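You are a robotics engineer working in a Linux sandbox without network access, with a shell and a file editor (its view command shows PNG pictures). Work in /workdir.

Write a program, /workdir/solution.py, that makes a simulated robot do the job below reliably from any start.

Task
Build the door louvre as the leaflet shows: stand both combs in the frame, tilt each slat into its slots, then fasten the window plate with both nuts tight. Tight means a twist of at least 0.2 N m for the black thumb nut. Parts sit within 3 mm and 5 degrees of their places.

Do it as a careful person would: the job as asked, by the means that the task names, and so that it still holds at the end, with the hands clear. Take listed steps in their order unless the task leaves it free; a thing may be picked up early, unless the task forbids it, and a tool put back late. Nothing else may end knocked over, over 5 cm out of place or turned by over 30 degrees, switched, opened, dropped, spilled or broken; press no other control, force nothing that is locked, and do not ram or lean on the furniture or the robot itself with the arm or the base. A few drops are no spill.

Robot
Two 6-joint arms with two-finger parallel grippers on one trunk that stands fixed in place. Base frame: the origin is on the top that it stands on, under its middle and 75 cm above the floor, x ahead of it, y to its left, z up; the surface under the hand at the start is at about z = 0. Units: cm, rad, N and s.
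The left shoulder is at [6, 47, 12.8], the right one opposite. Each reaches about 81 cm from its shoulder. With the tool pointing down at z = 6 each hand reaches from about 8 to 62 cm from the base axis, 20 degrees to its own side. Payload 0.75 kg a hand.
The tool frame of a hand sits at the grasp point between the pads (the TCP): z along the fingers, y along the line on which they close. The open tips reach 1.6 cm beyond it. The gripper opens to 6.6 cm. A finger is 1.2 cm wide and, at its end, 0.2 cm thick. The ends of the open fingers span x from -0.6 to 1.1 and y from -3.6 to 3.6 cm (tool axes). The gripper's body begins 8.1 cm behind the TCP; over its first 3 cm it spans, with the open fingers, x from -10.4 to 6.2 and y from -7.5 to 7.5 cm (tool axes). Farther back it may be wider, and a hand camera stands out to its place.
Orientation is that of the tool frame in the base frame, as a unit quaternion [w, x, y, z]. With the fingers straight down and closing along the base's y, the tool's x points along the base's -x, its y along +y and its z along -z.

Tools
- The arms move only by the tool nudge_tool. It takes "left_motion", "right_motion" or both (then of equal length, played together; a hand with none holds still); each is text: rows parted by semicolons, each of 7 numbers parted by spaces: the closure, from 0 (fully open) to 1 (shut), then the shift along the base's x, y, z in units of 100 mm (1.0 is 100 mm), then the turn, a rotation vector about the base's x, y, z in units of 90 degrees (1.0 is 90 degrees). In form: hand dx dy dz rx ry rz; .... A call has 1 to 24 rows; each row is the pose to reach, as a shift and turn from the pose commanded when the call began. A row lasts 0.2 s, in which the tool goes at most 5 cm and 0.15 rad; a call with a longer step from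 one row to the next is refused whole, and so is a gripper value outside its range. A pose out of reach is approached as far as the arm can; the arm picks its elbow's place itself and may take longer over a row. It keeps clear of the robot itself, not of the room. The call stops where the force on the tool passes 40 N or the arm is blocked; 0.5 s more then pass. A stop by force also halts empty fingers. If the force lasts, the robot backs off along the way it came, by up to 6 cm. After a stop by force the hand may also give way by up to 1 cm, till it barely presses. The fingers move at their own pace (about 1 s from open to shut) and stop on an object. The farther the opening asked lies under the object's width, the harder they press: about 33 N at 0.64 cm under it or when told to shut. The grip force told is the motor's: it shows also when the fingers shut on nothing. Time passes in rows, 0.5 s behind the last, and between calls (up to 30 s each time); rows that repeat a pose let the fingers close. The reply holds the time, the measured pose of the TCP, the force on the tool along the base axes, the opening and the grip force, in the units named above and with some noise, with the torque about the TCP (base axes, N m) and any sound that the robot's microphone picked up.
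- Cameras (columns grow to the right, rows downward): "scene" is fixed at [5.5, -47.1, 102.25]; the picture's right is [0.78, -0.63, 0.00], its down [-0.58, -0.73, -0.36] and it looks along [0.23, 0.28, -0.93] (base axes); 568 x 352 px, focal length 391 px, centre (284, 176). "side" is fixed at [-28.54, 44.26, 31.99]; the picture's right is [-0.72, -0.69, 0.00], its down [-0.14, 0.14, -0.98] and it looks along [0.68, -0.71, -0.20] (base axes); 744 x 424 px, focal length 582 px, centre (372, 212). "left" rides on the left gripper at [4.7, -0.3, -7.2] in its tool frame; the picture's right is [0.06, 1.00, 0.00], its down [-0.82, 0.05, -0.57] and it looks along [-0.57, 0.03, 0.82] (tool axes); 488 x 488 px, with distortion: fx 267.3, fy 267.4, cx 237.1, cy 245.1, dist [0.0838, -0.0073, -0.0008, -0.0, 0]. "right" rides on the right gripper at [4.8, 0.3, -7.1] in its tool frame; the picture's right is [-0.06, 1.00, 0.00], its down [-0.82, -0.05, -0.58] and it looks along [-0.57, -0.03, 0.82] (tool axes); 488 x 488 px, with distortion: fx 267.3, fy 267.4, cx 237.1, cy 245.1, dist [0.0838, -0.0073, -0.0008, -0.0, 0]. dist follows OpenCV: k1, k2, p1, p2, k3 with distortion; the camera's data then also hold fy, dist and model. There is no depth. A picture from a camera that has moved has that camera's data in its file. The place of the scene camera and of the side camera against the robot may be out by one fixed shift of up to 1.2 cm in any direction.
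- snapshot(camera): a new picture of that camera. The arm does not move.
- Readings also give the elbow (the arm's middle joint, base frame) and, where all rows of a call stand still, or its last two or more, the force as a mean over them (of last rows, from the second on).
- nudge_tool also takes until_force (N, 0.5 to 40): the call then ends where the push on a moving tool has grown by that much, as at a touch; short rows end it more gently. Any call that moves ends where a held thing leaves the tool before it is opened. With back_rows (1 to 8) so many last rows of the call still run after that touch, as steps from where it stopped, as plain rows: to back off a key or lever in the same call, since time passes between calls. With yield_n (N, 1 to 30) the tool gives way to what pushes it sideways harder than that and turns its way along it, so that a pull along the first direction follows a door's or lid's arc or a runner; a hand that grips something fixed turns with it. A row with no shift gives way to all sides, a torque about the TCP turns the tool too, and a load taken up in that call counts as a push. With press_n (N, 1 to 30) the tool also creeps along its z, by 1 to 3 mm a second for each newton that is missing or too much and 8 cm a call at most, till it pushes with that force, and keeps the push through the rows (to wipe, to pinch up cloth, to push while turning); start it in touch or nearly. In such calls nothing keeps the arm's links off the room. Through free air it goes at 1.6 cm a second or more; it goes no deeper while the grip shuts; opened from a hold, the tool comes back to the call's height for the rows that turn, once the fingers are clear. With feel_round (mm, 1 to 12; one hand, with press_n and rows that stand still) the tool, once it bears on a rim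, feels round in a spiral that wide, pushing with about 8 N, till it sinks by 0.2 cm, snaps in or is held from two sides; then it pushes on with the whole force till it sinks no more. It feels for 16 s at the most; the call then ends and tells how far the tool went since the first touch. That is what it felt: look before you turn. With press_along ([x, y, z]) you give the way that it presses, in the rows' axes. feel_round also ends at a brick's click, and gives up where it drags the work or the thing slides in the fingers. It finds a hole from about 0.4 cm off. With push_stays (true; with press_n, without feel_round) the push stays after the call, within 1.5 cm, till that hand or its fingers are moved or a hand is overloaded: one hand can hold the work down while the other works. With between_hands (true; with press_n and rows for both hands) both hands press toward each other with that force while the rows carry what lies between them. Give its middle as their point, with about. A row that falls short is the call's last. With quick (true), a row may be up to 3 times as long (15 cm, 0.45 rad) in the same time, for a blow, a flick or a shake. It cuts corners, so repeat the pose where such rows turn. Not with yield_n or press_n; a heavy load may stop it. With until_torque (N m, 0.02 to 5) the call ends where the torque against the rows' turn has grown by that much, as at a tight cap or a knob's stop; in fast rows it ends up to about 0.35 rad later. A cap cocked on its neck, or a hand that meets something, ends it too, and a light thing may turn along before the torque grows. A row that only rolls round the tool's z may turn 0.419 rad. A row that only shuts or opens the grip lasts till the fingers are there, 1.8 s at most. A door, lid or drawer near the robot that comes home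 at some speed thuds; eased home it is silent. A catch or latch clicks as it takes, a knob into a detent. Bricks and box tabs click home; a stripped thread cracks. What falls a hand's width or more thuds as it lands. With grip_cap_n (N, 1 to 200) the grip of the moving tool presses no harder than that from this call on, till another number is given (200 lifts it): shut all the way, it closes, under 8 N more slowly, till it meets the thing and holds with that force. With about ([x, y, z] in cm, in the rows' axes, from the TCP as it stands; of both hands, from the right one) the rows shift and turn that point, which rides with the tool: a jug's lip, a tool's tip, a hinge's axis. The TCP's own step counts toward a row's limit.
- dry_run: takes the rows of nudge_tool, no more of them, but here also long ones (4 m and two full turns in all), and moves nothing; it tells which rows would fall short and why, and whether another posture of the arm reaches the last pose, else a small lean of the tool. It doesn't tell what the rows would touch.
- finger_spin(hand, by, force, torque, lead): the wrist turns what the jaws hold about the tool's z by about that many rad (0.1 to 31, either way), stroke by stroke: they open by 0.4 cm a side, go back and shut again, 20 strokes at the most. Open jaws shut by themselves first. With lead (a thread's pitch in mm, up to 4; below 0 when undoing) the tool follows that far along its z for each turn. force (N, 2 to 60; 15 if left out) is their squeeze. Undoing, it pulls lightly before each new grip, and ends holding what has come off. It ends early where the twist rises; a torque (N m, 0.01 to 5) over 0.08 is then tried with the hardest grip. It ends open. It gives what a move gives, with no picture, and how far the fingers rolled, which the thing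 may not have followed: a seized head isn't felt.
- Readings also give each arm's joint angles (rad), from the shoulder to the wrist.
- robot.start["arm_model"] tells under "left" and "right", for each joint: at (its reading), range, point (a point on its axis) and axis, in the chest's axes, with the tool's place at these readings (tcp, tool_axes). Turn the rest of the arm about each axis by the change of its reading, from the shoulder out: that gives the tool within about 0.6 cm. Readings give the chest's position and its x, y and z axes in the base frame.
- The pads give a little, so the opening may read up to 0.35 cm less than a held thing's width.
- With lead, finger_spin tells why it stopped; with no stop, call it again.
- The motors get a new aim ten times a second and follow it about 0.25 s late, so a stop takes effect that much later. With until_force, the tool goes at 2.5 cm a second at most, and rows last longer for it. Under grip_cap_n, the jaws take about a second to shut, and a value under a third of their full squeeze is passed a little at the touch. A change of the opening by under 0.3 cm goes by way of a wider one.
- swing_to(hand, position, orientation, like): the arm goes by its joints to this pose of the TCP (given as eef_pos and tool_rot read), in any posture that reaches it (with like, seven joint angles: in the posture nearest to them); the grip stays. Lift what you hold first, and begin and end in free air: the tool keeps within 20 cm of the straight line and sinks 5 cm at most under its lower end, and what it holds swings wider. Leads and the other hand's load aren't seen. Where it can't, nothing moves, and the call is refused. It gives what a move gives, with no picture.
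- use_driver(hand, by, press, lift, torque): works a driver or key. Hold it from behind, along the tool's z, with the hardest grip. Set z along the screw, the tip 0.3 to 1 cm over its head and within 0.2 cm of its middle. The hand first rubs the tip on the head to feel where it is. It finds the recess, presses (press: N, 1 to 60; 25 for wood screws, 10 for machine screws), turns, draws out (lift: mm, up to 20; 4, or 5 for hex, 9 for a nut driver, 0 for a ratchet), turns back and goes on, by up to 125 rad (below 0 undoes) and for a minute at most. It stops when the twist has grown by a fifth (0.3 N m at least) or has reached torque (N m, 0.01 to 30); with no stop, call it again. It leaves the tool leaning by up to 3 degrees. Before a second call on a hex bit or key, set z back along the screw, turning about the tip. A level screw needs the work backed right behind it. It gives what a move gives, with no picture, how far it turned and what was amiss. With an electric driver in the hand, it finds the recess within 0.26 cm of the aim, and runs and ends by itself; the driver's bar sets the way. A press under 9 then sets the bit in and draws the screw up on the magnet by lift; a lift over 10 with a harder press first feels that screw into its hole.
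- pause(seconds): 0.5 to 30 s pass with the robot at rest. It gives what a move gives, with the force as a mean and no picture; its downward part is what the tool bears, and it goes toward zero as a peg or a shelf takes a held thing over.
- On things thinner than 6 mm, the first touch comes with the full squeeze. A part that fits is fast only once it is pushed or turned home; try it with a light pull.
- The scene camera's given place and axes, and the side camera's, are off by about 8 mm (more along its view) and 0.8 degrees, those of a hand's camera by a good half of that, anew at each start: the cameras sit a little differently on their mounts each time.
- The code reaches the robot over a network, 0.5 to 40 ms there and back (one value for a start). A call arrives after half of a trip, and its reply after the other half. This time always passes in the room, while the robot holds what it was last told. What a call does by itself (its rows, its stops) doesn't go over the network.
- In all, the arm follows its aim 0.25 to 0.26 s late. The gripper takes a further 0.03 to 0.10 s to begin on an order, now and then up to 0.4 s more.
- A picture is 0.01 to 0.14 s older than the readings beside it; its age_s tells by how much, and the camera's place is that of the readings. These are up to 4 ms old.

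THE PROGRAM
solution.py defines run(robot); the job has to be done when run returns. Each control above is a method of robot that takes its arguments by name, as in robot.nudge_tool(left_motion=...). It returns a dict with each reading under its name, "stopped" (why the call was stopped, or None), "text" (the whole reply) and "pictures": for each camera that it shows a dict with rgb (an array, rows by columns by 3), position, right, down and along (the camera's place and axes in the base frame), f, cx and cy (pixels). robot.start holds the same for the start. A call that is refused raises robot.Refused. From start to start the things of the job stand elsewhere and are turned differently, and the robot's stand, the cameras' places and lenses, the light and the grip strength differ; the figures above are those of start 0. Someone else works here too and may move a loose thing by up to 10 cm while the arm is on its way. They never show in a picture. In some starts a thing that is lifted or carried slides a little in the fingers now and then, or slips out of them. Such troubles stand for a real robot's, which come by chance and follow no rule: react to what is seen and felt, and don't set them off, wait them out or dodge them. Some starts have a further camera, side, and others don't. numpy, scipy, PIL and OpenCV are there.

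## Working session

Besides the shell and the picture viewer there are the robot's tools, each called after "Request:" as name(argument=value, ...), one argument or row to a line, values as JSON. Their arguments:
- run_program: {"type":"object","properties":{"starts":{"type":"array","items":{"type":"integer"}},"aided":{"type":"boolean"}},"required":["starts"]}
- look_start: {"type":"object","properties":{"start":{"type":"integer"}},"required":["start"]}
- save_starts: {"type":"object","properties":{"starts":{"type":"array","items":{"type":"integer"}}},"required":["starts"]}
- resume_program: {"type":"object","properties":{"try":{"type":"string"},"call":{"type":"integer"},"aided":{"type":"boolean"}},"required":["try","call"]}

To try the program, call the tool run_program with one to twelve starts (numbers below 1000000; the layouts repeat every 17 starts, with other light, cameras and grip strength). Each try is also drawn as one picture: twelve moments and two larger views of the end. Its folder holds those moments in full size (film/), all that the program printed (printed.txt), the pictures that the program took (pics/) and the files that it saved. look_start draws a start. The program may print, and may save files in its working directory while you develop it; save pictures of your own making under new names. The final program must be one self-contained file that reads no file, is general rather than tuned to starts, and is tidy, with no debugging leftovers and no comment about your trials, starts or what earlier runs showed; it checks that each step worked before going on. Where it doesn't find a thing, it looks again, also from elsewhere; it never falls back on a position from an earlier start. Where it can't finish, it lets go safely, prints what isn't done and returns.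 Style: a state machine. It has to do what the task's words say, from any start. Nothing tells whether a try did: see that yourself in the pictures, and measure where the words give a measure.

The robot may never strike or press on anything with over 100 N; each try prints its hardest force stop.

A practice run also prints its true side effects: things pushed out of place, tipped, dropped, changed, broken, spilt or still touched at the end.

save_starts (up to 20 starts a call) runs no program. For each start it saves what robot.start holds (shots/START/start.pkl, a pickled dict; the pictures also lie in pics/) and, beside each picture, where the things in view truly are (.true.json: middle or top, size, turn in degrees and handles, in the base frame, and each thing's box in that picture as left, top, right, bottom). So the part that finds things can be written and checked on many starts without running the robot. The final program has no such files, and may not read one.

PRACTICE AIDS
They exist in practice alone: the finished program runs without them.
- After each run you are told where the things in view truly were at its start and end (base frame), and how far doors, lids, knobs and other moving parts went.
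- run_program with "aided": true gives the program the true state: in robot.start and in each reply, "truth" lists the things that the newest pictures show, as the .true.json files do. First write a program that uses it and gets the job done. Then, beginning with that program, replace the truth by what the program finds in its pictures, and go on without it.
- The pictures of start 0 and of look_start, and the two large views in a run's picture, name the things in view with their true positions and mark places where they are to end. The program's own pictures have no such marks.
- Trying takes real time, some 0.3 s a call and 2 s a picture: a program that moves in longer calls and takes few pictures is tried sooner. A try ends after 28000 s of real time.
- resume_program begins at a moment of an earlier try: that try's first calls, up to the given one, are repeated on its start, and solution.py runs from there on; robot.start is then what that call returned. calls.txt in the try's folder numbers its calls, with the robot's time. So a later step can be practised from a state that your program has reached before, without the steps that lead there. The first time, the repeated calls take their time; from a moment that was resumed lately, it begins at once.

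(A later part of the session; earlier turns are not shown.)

```bash
cd /workdir; sed -n 290,338p src/60_job.py; cat src/45_search.py
```

```text
        self.lose("")
        self.rounds += 1
        if self.rounds > 3:
            raise Trouble("the part keeps lying the wrong way")
        return self.search

    # States: combs and slats ---------------------------------------------------------------

    def stations(self, flip, grips):
        """Where to hold the blade on edge for the hands to have these grips; after a setback, before a new backdrop."""
        terrain, wish = self.bench.terrain(spare=0.5), (0, 12, -12, -24)[self.setbacks % 4]
        for x, y, z, yaw in itertools.product((24, 27, 30), (-15, -12, -9), (13.5, 15.5), (0, -12, 12, -24, 24)):
            pose = shift(x, y, z) @ rz(yaw) @ rx(90)
            tools = [(arm, pose @ grip) for arm, grip in grips]
            margin = min(arm.margin(tool, tool @ shift(z=-6)) for arm, tool in tools)
            room = min(terrain.clearance(carry(tool, hand_points(5))) for _, tool in tools)
            yield (-min(margin, 0.3) - 0.2 * min(room, 1.0) + 0.002 * abs(yaw - wish)
                   + 0.004 * np.linalg.norm(pose[:3, 3] - (27, -12, 13.5)), pose @ inv(flip))

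    def meet(self, taker, flip, grip, width, *later):
        """Holds the blade out to the other hand, which stops short of this grip."""
        part, giver = self.part, self.part.holder
        place, = self.best(self.stations(flip, [(giver, inv(part.grip @ flip)), (taker, grip), *later]), "")
        self.body.move(self.swing(giver.path(), place @ inv(part.grip)),
                       self.swing(taker.path().fingers(width + 1.8), place @ flip @ grip @ shift(z=-6.5)))

    def sight_twice(self, own, other):
        """Measures the held blade in its own hand's picture and in the other hand's, starting with either."""
        part, outcomes = self.part, []
        into = adjoint(inv(part.grip) @ shift(*TIP))
        sliding = into @ spread((0.5, 0.12, 0.4), (3, 7, 2)) @ into.T
        for first, second in ((own, other), (other, own)):
            lead = self.bench.measure(first, part, sliding, tries=120)
            follow = self.bench.measure(second, part, lead.cov + spread((0.15, 0.12, 0.22), 0.8), lead.pose, 120)
            outcomes.append((lead, follow) if first is own else (follow, lead))
        mine, theirs = max(outcomes, key=lambda fits: fits[0].share + fits[1].share + 0.1 * (fits is outcomes[0]))
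        if not (theirs.good(0.75) or mine.good(0.55, 20)):
            raise Trouble("the part does not show in the fingers")
        part.pose = theirs.pose if theirs.good(0.75) else mine.pose

    def pass_on(self, taker, flip, grip, width, *later):
        """The other hand takes the held blade with this grip."""
        part, giver = self.part, self.part.holder
        self.meet(taker, flip, grip, width, *later)
        self.sight_twice(self.bench.look(giver), self.bench.look(taker))
        pose = part.pose @ flip @ grip
        self.body.approach(taker.path().line(pose @ shift(z=-3), 2.0), pose, pose[:3, 2], 0.25)
        self.squeeze(taker, width, pose)
        self.body.grip(giver, giver.width + 1.7)


# ---------------------------------------------------------------------------------------------
# Finding loose parts, wherever and however they have come to lie
# ---------------------------------------------------------------------------------------------

LEVELS = (0.0, BOARD_TOP, BLOCK_TOP, BOARD_TOP + WALL_TOP + 0.1)


class NutFinder:
    """Finds thumb nuts in a hand camera's picture."""

    CELL = 0.2
    ATTITUDES = [shift(), rx(180)] + [rz(yaw) @ rx(tilt) for tilt in (25, 55, 90, 135) for yaw in range(0, 360, 45)]

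    def __init__(self, bench, view, part):
        self.bench, self.view, self.part = bench, view, part
        self.dark = view.is_black & ~(view.is_green | view.is_blue)

    def guesses(self, count):
        """The darkest spots on the levels that a nut can lie on, as (level, pose)."""
        view, board, found, best = self.view, self.bench.board.pose, [], []
        terrain, leaflet = self.bench.terrain(self.part, spare=0), Terrain([(LEAFLET, board)], 0)
        for level in LEVELS:
            grid = np.meshgrid(np.arange(-30, 21, self.CELL), np.arange(-44, 52, self.CELL), level + NUT_FOOT)
            ground = carry(board, np.stack(grid, -1)[:, :, 0])
            points, heights = carry(inv(view.camera), ground), terrain.under(ground)
            borne = cv2.dilate((np.abs(heights - level) < 0.5).astype(np.uint8), np.ones((9, 9))) > 0
            borne &= (heights < level + 1.6) & (np.linalg.norm(points, axis=2) < 40) & (leaflet.under(ground) == 0)
            dark = (view.at(self.dark, view.project(points)) & view.shows(points)).astype(np.float32)
            inner, outer = (cv2.GaussianBlur(dark, (0, 0), size / self.CELL) for size in (0.7, 1.8))
            score = (inner - outer) * borne
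            peaks = (score >= cv2.dilate(score, np.ones((11, 11), np.uint8))) & (score > 0.2)
            found += [(value, level, shift(*point)) for value, point in zip(score[peaks], ground[peaks])]
        for _, level, pose in sorted(found, key=lambda guess: -guess[0]):
            if len(best) < count and all(distance(pose, other) > 1.1 for _, other in best):
                best.append((level, pose))
        return best

    def trials(self, level, pose):
        """The poses to fit from, each with its covariance and a bonus for lying as nuts mostly do."""
        eye = self.view.camera[:3, 3]
        for attitude in self.ATTITUDES:
            height = level - carry(attitude, NUT.table[:, :3])[:, 2].min()
            place = shift(*eye + (pose[:3, 3] - eye) * (height - eye[2]) / (pose[2, 3] - eye[2])) @ attitude
            if abs(attitude[2, 2]) > 0.99:
                yield place, spread((0.3, 0.3, 0.04), (0.5, 0.5, 0.01)), 0.04 + 0.02 * attitude[2, 2]
            else:
                yield place, spread(0.27, (12, 12, 0.01)), 0.0

    def attempt(self, pose, cov, bonus):
        """Fits the nut from this pose; gives the share of its edges that agree, and the trial to go on with."""
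        fit = self.bench.measure(self.view, self.part, cov, pose, 20)
        return fit.matched.sum() / max(fit.visible.sum(), 0.18 * len(NUT.table)) + bonus, fit.pose, cov, bonus

    def stands_out(self, pose):
        """How well a nut at this pose has its own colour, and another one round it, from 0 to 1."""
        view, pose = self.view, inv(self.view.camera) @ pose
        pixels = view.project(carry(pose, NUT.table[:, :3]))
        low, high = np.clip([pixels.min(0) - 6, pixels.max(0) + 7], 0, view.size).astype(int)
        window = slice(low[1], high[1]), slice(low[0], high[0])
        grid = np.stack(np.meshgrid(np.arange(low[0], high[0]), np.arange(low[1], high[1])), -1)
        rays, screens = view.rays(grid), self.bench.bodies(view, self.bench.known(self.part))
        mask = view.hidden(rays * 200, [(NUT, pose)]).reshape(grid.shape[:2]).astype(np.uint8)
        seen = ~view.hidden(rays * pose[2, 3] * 0.97, screens).reshape(mask.shape) & (view.blocked[window] == 0)
        inside = (cv2.erode(mask, np.ones((3, 3))) > 0) & seen
        band = (cv2.dilate(mask, np.ones((9, 9))) > cv2.dilate(mask, np.ones((5, 5)))) & seen
        if not inside.any() or not band.any():
            return 0.0
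        logs, weight = np.log(view.soft[window] + 20 * view.light), inside.astype(np.float32)[..., None]
        own = cv2.GaussianBlur(logs * weight, (0, 0), 3) / (cv2.GaussianBlur(weight, (0, 0), 3)[..., None] + 1e-6)
        change = np.linalg.norm(logs - own - 0.6 * (logs - own).mean(2, keepdims=True), axis=2)
        return (self.dark[window] & (change < 0.22))[inside].mean() * (change > 0.09)[band].mean()

    def candidates(self):
        """The best fits near each guess, as (merit, pose), the likeliest first."""
        others, found = [other.pose for other in self.bench.known(self.part) if other.shape is NUT], []
        for level, guess in self.guesses(6):
            fits = [self.attempt(*trial) for trial in self.trials(level, guess)]
            for count in (6, 3, 2):
                fits = sorted((fit for fit in fits if fit[0] > 0.4), key=lambda fit: -fit[0])[:count]
                fits = [max(fit, self.attempt(*fit[1:]), key=lambda fit: fit[0]) for fit in fits]
            found += [(share + 0.5 * (self.stands_out(pose) - 1), pose) for share, pose, *_ in fits
                      if all(distance(pose, other) > 2.2 for other in others)]
        return sorted(found, key=lambda fit: -fit[0])

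    def find(self):
        """The poses at which a nut shows, one on each line of sight."""
        eye, poses = self.view.camera[:3, 3], []
        for merit, pose in self.candidates():
            sight = unit(pose[:3, 3] - eye)
            if merit > 0.73 and all(np.linalg.norm(np.cross(sight, other[:3, 3] - eye)) > 1.2 for other in poses):
                poses.append(pose)
        return poses


class Clues:
    """A picture's edges, however faint, that none of the known things accounts for."""

    BINS = 12

    def __init__(self, view, bodies, blue):
        self.view, self.bodies, self.eye = view, bodies, view.camera[:3, 3]
        own_colour = view.is_blue if blue else ~(view.is_green | view.is_blue)
        self.foreign = cv2.erode((~own_colour).astype(np.uint8), np.ones((3, 3))) > 0
        logs = np.log(cv2.GaussianBlur(view.rgb, (0, 0), 1.1) + 100 * view.light)
        logs += 2 * cv2.GaussianBlur(logs - logs.mean(2, keepdims=True), (0, 0), 1.0)
        gx, gy = (cv2.Sobel(logs, cv2.CV_32F, *order) * 500 for order in ((1, 0), (0, 1)))
        grain = np.percentile(np.hypot(gx, gy).max(2)[view.blocked == 0], 25)
        found = cv2.Canny(gx.astype(np.int16), gy.astype(np.int16), 2.2 * grain, 3.5 * grain, L2gradient=True)
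        _, chain, sizes, _ = cv2.connectedComponentsWithStats(found)
        found = (found > 0) & (sizes[chain, cv2.CC_STAT_AREA] > 14) & (view.blocked == 0)
        found &= cv2.erode(self.foreign.astype(np.uint8), np.ones((5, 5))) == 0
        angle = 0.5 * np.arctan2((2 * gx * gy).sum(2), (gx * gx - gy * gy).sum(2)) + np.pi / 2
        self.explained = self.known_edges()
        found &= ~np.take_along_axis(self.explained, self.bin(angle)[None], 0)[0]
        found[0, 0] = True
        pixels, angles = np.argwhere(found)[:, ::-1], angle[found]
        self.rays, onward = (unit(view.rays(pixels + step * np.c_[np.cos(angles), np.sin(angles)]))
                             @ view.camera[:3, :3].T for step in (0, 1))
        self.planes, self.nearest = unit(np.cross(self.rays, onward)), []
        for k in range(self.BINS):
            mine = np.abs(np.sin(angles - k * np.pi / self.BINS)) < 0.3
            mine[0] = True
            free = np.ones(found.shape, np.uint8)
            free[found] = ~mine
            label = cv2.distanceTransformWithLabels(free, cv2.DIST_L2, 3, labelType=cv2.DIST_LABEL_PIXEL)[1]
            self.nearest.append(np.flatnonzero(mine)[label - 1])
        self.nearest = np.array(self.nearest, np.int32)

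    def bin(self, angle):
        return np.round(angle * self.BINS / np.pi).astype(int) % self.BINS

    def known_edges(self):
        """For each direction, the pixels on the known things' edges."""
        masks, rows = np.zeros((self.BINS, *self.foreign.shape), np.uint8), self.view.outline(self.bodies)
        for a, b in zip(*(self.view.project(rows[:, :3] + reach * rows[:, 3:6]) for reach in (-0.5, 0.5))):
            for k in self.bin(np.arctan2(*(b - a)[::-1]) + np.array([-0.26, 0, 0.26])):
                cv2.line(masks[k], np.round(a).astype(int).tolist(), np.round(b).astype(int).tolist(), 1, 4)
        return masks > 0

    def match(self, points, along):
        """For points on edges: how much the picture can tell of each, and the ray to the nearest such edge."""
        into = inv(self.view.camera)
        local, ahead = carry(into, points), carry(into, points + 0.01 * along)
        pixels = self.view.project(local)
        step = self.view.project(ahead) - pixels
        u, v = np.moveaxis(np.clip(np.round(pixels).astype(int), 0, self.view.size - 1), -1, 0)
        k = self.bin(np.arctan2(step[..., 1], step[..., 0]))
        return self.view.shows(local) & ~self.explained[k, v, u], self.rays[self.nearest[k, v, u]]

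    def against(self, points):
        """The share of these points on a face that show another colour than the part's."""
        local = carry(inv(self.view.camera), points)
        return (self.view.shows(local) & self.view.at(self.foreign, self.view.project(local))).mean(-1)


class SheetFinder:
    """Finds a comb, a slat or the plate by the clues of several pictures, in any attitude."""

    def __init__(self, bench, part, clues):
        self.bench, self.clues, self.rng = bench, clues, np.random.default_rng(len(clues))
        self.terrain = bench.terrain(part, spare=0)
        self.others = [other.pose for other in bench.known(part) if other.shape is part.shape]
        face = part.shape.table[part.shape.table[:, 8] > 0.5]
        face = face[self.rng.permutation(len(face))]
        self.half, self.rim, self.along = face[0, 2], face[:, :3] * (1, 1, 0), face[:, 3:6]
        long = np.abs(face[:, 3]) > 0.99
        self.anchors, self.inside = self.rim[long], (self.rim - self.rng.uniform(0.5, 1.7, (len(face), 1)) * face[:, 9:12])[long]

    def seeds(self, clues, count):
        """Poses that put one of the part's long edges on an edge in the picture; the first third lie flat."""
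        rng, flat = self.rng, np.arange(count) < count / 3
        level = rng.choice(LEVELS, count)
        edge = rng.integers(len(clues.rays), size=count)
        rays, planes = clues.rays[edge], clues.planes[edge]
        level_way = unit(np.cross(planes, EZ)) * rng.choice((-1, 1), (count, 1))
        x = unit(level_way + np.cross(planes, level_way) * (rng.normal(0, 0.18, count) * ~flat)[:, None])
        y = unit(np.cross(EZ, x))
        roll = np.where(flat, np.pi * rng.integers(2, size=count), rng.uniform(0, 2 * np.pi, count))[:, None]
        y = y * np.cos(roll) + np.cross(x, y) * np.sin(roll)
        poses = np.tile(np.eye(4), (count, 1, 1))
        poses[:, :3, :3] = np.stack([x, y, np.cross(x, y)], -1)
        anchor = np.einsum("nij,nj->ni", poses[:, :3, :3], rng.choice(self.anchors, count))
        height = level + self.half + anchor[:, 2] - (poses[:, 2, :3] @ self.rim[:40].T).min(1)
        reach = (height - clues.eye[2]) / np.minimum(rays[:, 2], -0.01)
        poses[:, :3, 3] = clues.eye + rays * reach[:, None] - anchor
        keep = (reach > 5) & (reach < 45)
        keep[keep] = self.oddness(poses[keep], 25) < 0.3
        return poses[keep], flat[keep]

    @staticmethod
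    def spread_out(poses, points):
        return points @ poses[:, :3, :3].transpose(0, 2, 1) + poses[:, None, :3, 3]

    def oddness(self, poses, count):
        """What speaks against poses: the part would be off the bench, sunk in, or not held up on every side."""
        points = self.spread_out(poses, np.vstack([self.rim[:count], self.inside[:count]]))
        air, offsets = points[..., 2] - self.terrain.under(points), (points - poses[:, None, :3, 3]) * (1, 1, 0)
        along = unit(poses[:, None, :3, 0] * (1, 1, 0))
        afloat = np.max([np.where((offsets * side).sum(-1) > -0.4, air, 9).min(1)
                         for way in (along, np.cross(EZ, along)) for side in (way, -way)], 0)
        x, y, _ = carry(inv(self.bench.board.pose), poses[:, :3, 3]).T
        astray = (x > BOARD_HALF[0]) | (y < -44)
        return 0.15 * np.clip(afloat - 0.5, 0, 5) + 0.1 * np.clip(-0.3 - air.min(1), 0, 4) + 9 * astray

    def weigh(self, poses, count, reach, clues, occlude=False):
        """How far the clues speak for each pose, and the equations of a step towards the edges that they show."""
        support, normal_eq, pull = 0, 0, 0
        along = self.along[:count] @ poses[:, :3, :3].transpose(0, 2, 1)
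        for clue in clues:
            facing = (unit(clue.eye - poses[:, :3, 3]) * poses[:, :3, 2]).sum(1)
            face = (self.half * np.sign(facing)[:, None] * poses[:, :3, 2])[:, None]
            points = self.spread_out(poses, self.rim[:count]) + face
            tells, rays = clue.match(points, along)
            if occlude:
                local = carry(inv(clue.view.camera), points).reshape(-1, 3)
                tells &= ~clue.view.hidden(local * 0.97, clue.bodies).reshape(tells.shape)
            pixel = np.linalg.norm(points - clue.eye, axis=-1) / clue.view.focal[0]
            sight = unit(points - clue.eye)
            normal = np.cross(sight, along)
            tells = tells * np.linalg.norm(normal, axis=-1) * np.minimum(0.08 / pixel, 1)
            tells *= np.minimum(0.4 + 1.5 * np.abs(facing), 1)[:, None]
            near = 1 / (1 + ((rays - sight) ** 2).sum(-1) * (clue.view.focal[0] / reach) ** 2)
            off_colour = clue.against(self.spread_out(poses, self.inside[:12])) * np.abs(poses[:, 2, 2])
            support += (tells * (near - 0.45)).mean(1) - 0.4 * off_colour
            normal = unit(normal)
            across = np.concatenate([normal, np.cross(points - poses[:, None, :3, 3], normal)], -1)
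            weighted = across * (tells * near ** 2)[..., None]
            normal_eq += weighted.transpose(0, 2, 1) @ across
            pull += (weighted * ((normal * rays).sum(-1) * pixel * clue.view.focal[0])[..., None]).sum(1)
        return support, normal_eq, pull

    def candidates(self, *guesses):
        """The best fits, as (merit, pose), the likeliest first."""
        poses, flat = [], []
        for clue in self.clues[-2:]:
            seeds, lying = self.seeds(clue, 120000)
            best = np.argsort(-self.weigh(seeds, 30, 5, [clue])[0])[:1500]
            poses, flat = poses + list(seeds[best]), flat + list(lying[best])
        poses, flat = np.array(poses + list(guesses)), np.array(flat + [abs(g[2, 2]) > 0.9999 for g in guesses])
        for keep, count, reach in ((3000, 40, 7), (1500, 40, 5), (800, 60, 4), (400, 60, 3), (200, 90, 3),
                                   (100, 130, 2), (100, 200, 2), (60, 200, 2)):
            support, normal_eq, pull = self.weigh(poses, count, reach, self.clues, keep < 100)
            merit = support * np.where(flat, 1.08, 1) - self.oddness(poses, count)
            best = np.argsort(-merit)[:keep]
            poses, flat, merit = poses[best], flat[best], merit[best]
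            stiff = np.array([0.1, 0.1, 0.1, 1, 1, 1]) + 1e7 * flat[:, None] * (0, 0, 1, 1, 1, 0)
            step = np.linalg.solve(normal_eq[best] + stiff[:, None] * np.eye(6), pull[best, :, None])[..., 0]
            poses[:, :3, :3] = Rotation.from_rotvec(step[:, 3:]).as_matrix() @ poses[:, :3, :3]
            poses[:, :3, 3] += step[:, :3]
        return [(value, pose) for value, pose in zip(merit, poses)
                if all(distance(pose, other) > 1 for other in self.others)]
```

```bash
cd /workdir; cat src/40_bench.py src/50_grips.py src/12_kit.py
```

```text
# ---------------------------------------------------------------------------------------------
# What lies where
# ---------------------------------------------------------------------------------------------

class Part:
    """A thing on the bench. Grip is its pose in the tool that holds it, seat that in the frame once fitted."""

    def __init__(self, shape, place=None):
        self.shape, self.place = shape, place
        self.holder, self.grip, self.seat, self.on_rest = None, None, None, place is not None

    @property
    def pose(self):
        return self.holder.pose @ self.grip if self.holder else self.place

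    @pose.setter
    def pose(self, pose):
        self.place, self.grip = pose, inv(self.holder.pose) @ pose if self.holder else None

    def give_to(self, arm):
        pose = self.pose
        if self.holder:
            self.holder.load = None
        if arm:
            arm.load = self
        self.holder, self.on_rest = arm, False
        self.pose = pose


def kit_parts(board):
    rests = ([(BOARD, shift()), (FRAME, FRAME_REST), (PLATE, PLATE_REST)]
             + [(COMB, rest) for rest in COMB_RESTS] + [(SLAT, rest) for rest in SLAT_RESTS])
    return [Part(shape, board @ rest) for shape, rest in rests]


def find_board(view):
    """The kitting board's pose in a fixed camera's picture, from its green and the blue combs; or None."""
    cell, into = 0.5, inv(view.told)
    ground = np.stack(np.meshgrid(np.arange(-10, 90, cell), np.arange(-90, 70, cell), [2.0]), -1)[:, :, 0]
    points = carry(into, ground)
    green, blue = ((view.at(mask, view.project(points)) & view.shows(points)).astype(np.float32)
                   for mask in (view.is_green, view.is_blue))
    patch = np.stack(np.meshgrid(*[np.arange(-45, 45.1, cell)] * 2, [0.0]), -1)[:, :, 0]

    def covers(pose, half):
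        return (np.abs(carry(inv(pose), patch)[..., :2]) < half).all(-1).astype(np.float32)

    guesses = []
    for yaw in range(0, 360, 3):
        combs = sum(covers(rz(yaw) @ rest, np.add(COMB_HALF, 0.5)) for rest in COMB_RESTS)
        score = (cv2.filter2D(green, -1, covers(rz(yaw), BOARD_HALF), borderType=cv2.BORDER_CONSTANT)
                 + cv2.filter2D(blue, -1, 3 * combs, borderType=cv2.BORDER_CONSTANT))
        guesses.append((score.max(), yaw, *ground.reshape(-1, 3)[score.argmax(), :2]))
    _, yaw, x, y = max(guesses)
    board = into @ shift(x, y) @ rz(yaw)
    for cov, tries in ((spread(1.2, (0.8, 0.8, 2)), 400), (spread(0.3, 0.4), 20)):
        fit = view.fit([(part.shape, part.pose) for part in kit_parts(board)], board, cov, tries=tries)
        board = fit.pose
    board = view.told @ board
    return shift(*board[:2, 3]) @ turn(EZ * np.arctan2(board[1, 0], board[0, 0])) if fit.good(0.45, 400) else None


class Bench:
    """The parts, and the looks that keep them and the arms' calibration up to date."""

    def __init__(self, robot, body):
        self.robot, self.body, self.parts = robot, body, []

    def lay_out(self, board):
        self.parts = kit_parts(board) + [Part(NUT), Part(NUT)]
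        self.board, self.frame = self.parts[:2]
        self.frame.seat = shift()

    def picture(self, camera):
        return View(self.robot.snapshot(camera=camera)["pictures"][camera])

    def known(self, *besides):
        return [part for part in self.parts if part.pose is not None and part not in besides]

    def terrain(self, *besides, spare=1.5):
        bodies = [(part.shape, part.pose) for part in self.known(*besides) if not part.holder]
        return Terrain(bodies + [(LEAFLET, self.board.pose)], spare)

    @staticmethod
    def bodies(view, parts):
        return [(part.shape, inv(view.camera) @ part.pose) for part in parts]

    def learn_mount(self, arm, view):
        """Finds the camera's place on the hand from where the fingers show."""
        calibration = arm.calibration
        mount = calibration.mount()
        fit = view.fit([(finger_edges(arm.width), inv(mount))], np.eye(4), spread(0.4, 0.35), tries=120)
        if fit.good(0.85):
            calibration.learn(calibration.mount, mount @ inv(fit.pose), fit.cov + spread(0.05, 0.1))
        return fit.good(0.85)

    def look(self, arm, view=None):
        """Takes a picture with the hand's camera and calibrates the arm on the parts that lie still."""
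        view = view or self.picture(arm.side)
        view.camera = arm.camera
        for hand in self.body.arms:
            block_fingers(view, inv(hand.pose) @ view.camera, hand.width)
        model = arm.calibration.camera_model(arm.joints)
        doubt = arm.calibration.doubt(model)
        still = [part for part in self.parts if part.on_rest or part.seat is not None]
        tries = int(np.clip(200 * np.sqrt(np.trace(doubt[:3, :3])), 20, 600))
        fit = view.fit(self.bodies(view, still), np.eye(4), doubt + spread(0.12, 0.25),
                       self.bodies(view, self.known(*still)), tries)
        view.calibrated = fit.good(0.6, 120)
        if view.calibrated:
            arm.calibration.learn(model, view.camera @ inv(fit.pose), fit.cov + spread(0.025, 0.05))
            view.camera = arm.camera
        return view

    def measure(self, view, part, cov, guess=None, tries=40):
        """Fits one part near a guess, with this covariance in its own frame; the fit's pose is in the world."""
        pose = inv(view.camera) @ (part.pose if guess is None else guess)
        fit = view.fit([(part.shape, pose)], pose, cov, self.bodies(view, self.known(part)), tries)
        fit.pose = view.camera @ fit.pose
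        return fit

    def update(self, view, part, cov, share=0.7, points=25):
        """Moves the part to where the picture shows it; tells whether it does."""
        fit = self.measure(view, part, cov, tries=120)
        if fit.good(share, points):
            part.pose = fit.pose
        return fit.good(share, points)

    def follow_frame(self, view):
        """The frame has a little play in its stops; moves it, with all that is in it, to where it shows."""
        parts = [part for part in self.parts if part.seat is not None]
        rest = inv(view.camera) @ self.board.pose @ FRAME_REST
        fit = view.fit([(part.shape, rest @ part.seat) for part in parts], rest,
                       spread((0.1, 0.1, 0.05), (0.1, 0.1, 0.3)), self.bodies(view, self.known(*parts)), 20)
        for part in parts if fit.good(0.6, 60) else ():
            part.pose = view.camera @ fit.pose @ part.seat
        return view


# ---------------------------------------------------------------------------------------------
# Grips: poses of the tool in a part's frame
# ---------------------------------------------------------------------------------------------

def edge_grip(at, depth=0.0, lean=0.0):
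    """From the part's +z side, closing across its y, with the fingertips this far past its middle plane."""
    return shift(at) @ ry(lean) @ shift(z=-depth) @ DOWN @ shift(*-TIP)


def pinch(at, height, lean):
    """From the part's +y side, closing on its faces."""
    return shift(at, height) @ rz(lean) @ axes(-EX, -EZ, -EY) @ shift(*-TIP)


def wheel_grip(depth=0.0, lean=0.0):
    """Across a nut's wheel, whose middle then lies on the tool's axis."""
    return ry(lean) @ shift(z=TIP[2] - depth) @ DOWN


class Blade:
    """How a comb or a slat is handled.

    It is picked by its edges, held on edge by the left hand and pinched by the right one, which
    slides it down its own y into its seat. The grips hold for any of its flips. Leeway is how far
    the pinch may be off along y, entry how far from its seat the blade first meets the frame or
    the combs.
    """

    def __init__(self, thickness, picks, hold, pinched, leeway, entry):
        self.thickness, self.picks, self.hold, self.held = thickness, picks, hold, rx(180) @ edge_grip(hold, 1.0)
        self.pinched, self.leeway, self.entry = pinched, leeway, entry


BLADES = {COMB: Blade(0.3, (0.05, -2.1, -4.25), 4.35, pinch(0, 0.2, 0), (-0.85, 0.85), 4.4),
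          SLAT: Blade(0.2, (-1.0, -3.0), 3.0, pinch(-1.7, 0.95, 15), (-0.55, 0.35), 3.7)}
BAR_GRIP = shift(0, np.mean(BAR)) @ edge_grip(-0.4)
FLIPS = {COMB: HALF_TURNS[:2], SLAT: HALF_TURNS, PLATE: HALF_TURNS}
WIDTHS = {COMB: 2 * COMB_HALF[1], SLAT: 2 * SLAT_HALF[1], PLATE: BAR[1] - BAR[0], NUT: 2 * NUT_RADIUS}
DEPTHS = {COMB: 1.0, SLAT: 1.0, PLATE: 0.5, NUT: 0.65}


def pick_grips(shape, side):
    """The grips with which a hand may pick a part up, as (cost, grip with the fingertips at its middle)."""
    leans = (0, 12, -12, 24, -24)
    if shape is NUT:
        return [(abs(lean) / 15 + 3 * (side == "left"), rz(yaw) @ wheel_grip(0, lean))
                for yaw in range(0, 360, 15) for lean in range(-180, 180, 10)]
    if shape is PLATE:
        return [(0, flip @ BAR_GRIP) for flip in FLIPS[shape] if side == "right"]
    if side == "left":
        return [(abs(lean) / 60, flip @ rx(180) @ edge_grip(BLADES[shape].hold, 0, lean))
                for flip in FLIPS[shape] for lean in leans]
    return [(0.5 + abs(lean) / 60 + 0.1 * rank, flip @ edge_grip(at, 0, lean))
            for flip in FLIPS[shape] for rank, at in enumerate(BLADES[shape].picks) for lean in leans]


def near_seat(shape):
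    """The ways a part can sit in its seat or short of it, as (offset, covariance)."""
    if shape in BLADES:
        return [(shift(y=out), spread((0.1, 0.4, 0.05), (1, 1, 1 + out))) for out in range(4)]
    if shape is NUT:
        return [(shift(z=out), spread((0.05, 0.05, 0.3), (1, 1, 0.01))) for out in (0, 0.7)]
    perched = [shift(z=0.65) @ ry(3), shift(z=0.65) @ ry(-3), shift(z=1.3)]
    return [(shift(), spread(0.1, 0.5))] + [(offset, spread((0.3, 0.3, 0.2), (3, 1, 2))) for offset in perched]

# A comb's x runs to the right as the leaflet shows it, its y to the teeth. A slat's x runs along
# it, as does the plate's. The frame's origin is under its middle, with the yellow mark at -x.
COMB_HALF = (11.55, 2.2)
SLOTS, SLOT_PITCH, SLOT_LEAN = 9, 2.15, 50.0
SLOT_FOOT = np.array([-7.51, -0.18])
SLOT_WAY = np.array([-np.cos(SLOT_LEAN * DEG), np.sin(SLOT_LEAN * DEG)])
SLAT_HALF, TAB_HALF = (5.35, 1.8), 1.1
BAR = (4.0, 6.2)
GROOVE, FLOOR, WALL_TOP = 4.75, 0.4, 4.8
STUD, STUD_TOP = 11.8, 6.1
NUT_RADIUS, WHEEL, NUT_FOOT, THREADED = 1.29, 1.0, 1.0, 0.6
BOARD_HALF, BOARD_TOP, BLOCK_TOP = (14.42, 39.95), 1.2, 2.7

# Where the kitting board holds its parts, from its middle on the table.
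COMB_RESTS = [shift(-11.2, 0, 2.85) @ rz(-90), shift(0, -34.5, 2.85)]
SLAT_RESTS = [shift(-5.0, 0, 2.8) @ rz(90)] + [shift(x, 18.0 + 6.2 * row, 2.8)
                                               for row in range(4) for x in (-6.4, 7.4)]
PLATE_REST = shift(0, -22.8, 2.8)
FRAME_REST = shift(6.2, 0, BOARD_TOP)

# Where they belong in the frame, in the leaflet's order.
COMB_SEATS = [shift(x, 0, 2.6) @ axes(-EY, EZ, -EX) for x in (GROOVE, -GROOVE)]
SLAT_SEATS = [shift(0, 8.22 - SLOT_PITCH * slot, 3.26) @ rx(SLOT_LEAN) for slot in range(SLOTS)]
PLATE_SEAT = shift(z=WALL_TOP + 0.1) @ rz(90)
NUT_SEATS = [shift(0, y, WALL_TOP + 0.2 + NUT_FOOT) for y in (STUD, -STUD)]


def make_comb():
    length, height = COMB_HALF
    side = np.array([SLOT_WAY[1], -SLOT_WAY[0]]) * 0.16

    def rim(start, y):
        return start + SLOT_WAY * (y - start[1]) / SLOT_WAY[1]

    loop = [(-length, 0.4 - height), (0.3 - length, -height), (length - 0.3, -height),
            (length, 0.4 - height), (length, height)]
    for slot in reversed(range(SLOTS)):
        foot = SLOT_FOOT + (slot * SLOT_PITCH, 0)
        right, left = foot + side, foot - side
        loop += [rim(right, height) + (0.14, 0), rim(right, height - 0.3), right,
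                 left, rim(left, height - 0.51), rim(left, height) - (0.38, 0)]
    comb = Shape(blue=True)
    comb.prism([loop + [(-length, height)]], -0.15, 0.15)
    return comb


def make_slat():
    slat = Shape()
    slat.prism([fourfold([(5.35, 0.9), (5.15, 1.1), (4.5, 1.1), (4.5, 1.4), (4.1, 1.8)])],
               -0.1, 0.1, step=0.2)
    return slat


def make_plate():
    plate = Shape()
    rim = fourfold([(13.1, 3.0), (12.7, 3.4), (12.4, 3.4), (12.4, 4.8), (11.0, 4.8), (11.0, 5.6), (10.4, 6.2)])
    holes = [disc(x, 0, 0.35)[::-1] for x in (-STUD, STUD)]
    plate.prism([rim, box(-10, 10, -BAR[0], BAR[0])[::-1]] + holes, -0.1, 0.1)
    return plate


def make_frame():
    frame = Shape()
    frame.prism([box(-7, 7, -13.1, 13.1), box(-4.2, 4.2, -10.4, 10.4)[::-1]], 0, FLOOR, foot=False, step=0.4)
    mark = box(-6.8, -5.5, -4, 4)
    for a, b in zip(mark, mark[1:] + mark[:1]):
        frame.edge([*a, FLOOR], [*b, FLOOR], EZ, EZ)
    half, inner, outer = 6.2, 10.8, 12.8
    top = [(-half, inner)]
    for x in (-GROOVE, GROOVE):
        top += [(x - 0.38, inner), (x - 0.38, 11.6), (x + 0.38, 11.6), (x + 0.38, inner)]
    top += [(half, inner), (half, outer), (-half, outer)]
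    for end in (rz(0), rz(180)):
        def edge(*vectors):
            frame.edge(*carry(end, vectors), step=0.25)

        for a, b in zip(top, top[1:] + top[:1]):
            edge([*a, WALL_TOP], [*b, WALL_TOP], EZ, unit([b[1] - a[1], a[0] - b[0], 0]))
        for s in (-1, 1):
            edge([s * half, inner, FLOOR], [s * half, inner, WALL_TOP], s * EX, -EY)
            edge([s * half, outer, FLOOR], [s * half, outer, WALL_TOP], s * EX, EY)
            for x in (s * 0.19 - GROOVE, s * 0.19 + GROOVE):
                edge([x, inner, 1.0], [x, inner, WALL_TOP - 0.45], -EY, -s * EX)
        frame.prism([box(-half, half, inner, outer)], FLOOR, WALL_TOP, end, edges=False)
        frame.prism([disc(0, STUD, 0.3)], WALL_TOP, STUD_TOP, end, foot=False)
    return frame


def make_nut():
    nut = Shape()
    nut.prism([disc(0, 0, NUT_RADIUS, 32)], -WHEEL / 2, WHEEL / 2, step=0.25)
    nut.prism([disc(0, 0, 0.7, 20)], -NUT_FOOT, -WHEEL / 2, step=0.25)
    bore = disc(0, 0, 0.3, 12)
    for a, b in zip(bore, np.roll(bore, -1, 0)):
        for z, face in ((WHEEL / 2, EZ), (-NUT_FOOT, -EZ)):
            nut.edge([*a, z], [*b, z], face, face)
    return nut


def make_board():
    board = Shape()
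    x, y = BOARD_HALF
    board.prism([box(-x, x, -y, y)], 0, BOARD_TOP, step=1.0, foot=False)
    blocks = [(rest, 5.5, 1.2) for rest in COMB_RESTS] + [(rest, 2.5, 0.9) for rest in SLAT_RESTS]
    for rest, x, y in blocks + [(PLATE_REST @ shift(x), 0.6, 5.4) for x in (-7.0, 7.0)]:
        board.prism([box(-x, x, -y, y)], BOARD_TOP - rest[2, 3], BLOCK_TOP - rest[2, 3], rest, step=0.4, foot=False)
    return board


def make_leaflet():
    """The room that the leaflet may take up, leaning back behind the board."""
    leaflet = Shape()
    for back in np.arange(0, 12, 0.5):
        leaflet.prism([box(back + 16, 30, -20, 30)], 0, 2.3 * (back + 0.5), edges=False)
    return leaflet


COMB, SLAT, PLATE, NUT = make_comb(), make_slat(), make_plate(), make_nut()
FRAME, BOARD, LEAFLET = make_frame(), make_board(), make_leaflet()
NAMES = {COMB: "comb", SLAT: "slat", PLATE: "window plate", NUT: "thumb nut"}

# The fingers in the tool's frame: the middle of their tips, and hulls of one from its tip's inner face.
TIP = np.array([0.26, 0, 1.83])
FINGER_HULLS = ([(-0.5, 0, 0), (0.5, 0, 0), (0.5, 0.11, 0), (1.3, 2.15, -4.4), (1.45, 0.6, -5.4),
                 (-3.2, 0.7, -7.2), (-3.2, 2.6, -7.2), (1.4, 2.6, -7.2)],
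                [(1.3, 0.5, -5.2), (1.3, 2.4, -5.2), (2.35, 0.55, -6.3), (2.35, 2.6, -6.3), (2.3, 0.55, -7.9),
                 (2.3, 2.6, -7.9), (-3.2, 0.7, -7.2), (-3.2, 2.6, -7.2), (-2, 0.7, -9.6), (-2, 4.5, -9.6)])


def on_finger(points, side, width):
    return (np.array(points, float) + (0, width / 2, 0)) * (1, side, 1) + TIP


def hand_points(width):
    """Points on the fingers, the gripper's body and the wrist."""
    finger = [(-0.5, 0, 0), (0.5, 0.1, 0), (-1.2, 0.3, -2), (0.9, 1.0, -2), (-2.1, 0.5, -4.4), (1.3, 2.15, -4.4),
              (-3.2, 2.6, -7.2), (2.35, 2.6, -6.5)]
    body = [(x, y, z) for x in np.linspace(-10.4, 6.2, 6) for y in np.linspace(-7.5, 7.5, 5) for z in (-8.1, -11.1)]
    wrist = [(x, y, z) for x in (-3, 5) for y in (-3, 3) for z in (-15, -19)]
    return np.vstack([on_finger(finger, -1, width), on_finger(finger, 1, width), body, wrist])


def finger_edges(width):
    """The edges of both fingers that the hand's camera sees."""
    shape = Shape()
    for side in (-1, 1):
        for a, b, step in (((-0.5, 0, 0), (-1.99, 0.4, -4.0), 0.15), ((0.5, 0.11, 0), (0.96, 1.26, -2.5), 0.1),
                           ((-0.5, 0, 0), (0.5, 0, 0), 0.08)):
            shape.edge(*on_finger([a, b], side, width), -EZ, step=step)
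    return shape


def block_fingers(view, mount, width):
    """Marks the pixels that a hand's fingers cover; mount is the camera's pose in that hand's frame."""
    mask = np.zeros_like(view.blocked)
    part = np.linspace(0, 1, 30)[None, :, None]
    for side in (-1, 1):
        for hull in FINGER_HULLS:
            points = carry(inv(mount), on_finger(hull, side, width))
            if points[:, 2].max() < 1:
                continue
            flat = cv2.convexHull((points[:, :2] / np.maximum(points[:, 2:], 0.3)).astype(np.float32))[:, 0]
            rim = (flat[:, None] * (1 - part) + np.roll(flat, -1, 0)[:, None] * part).reshape(-1, 2)
            cv2.fillPoly(mask, [np.round(view.project(np.c_[rim, np.ones(len(rim))])).astype(np.int32)], 1)
    view.blocked |= cv2.dilate(mask, np.ones((7, 7), np.uint8))
```

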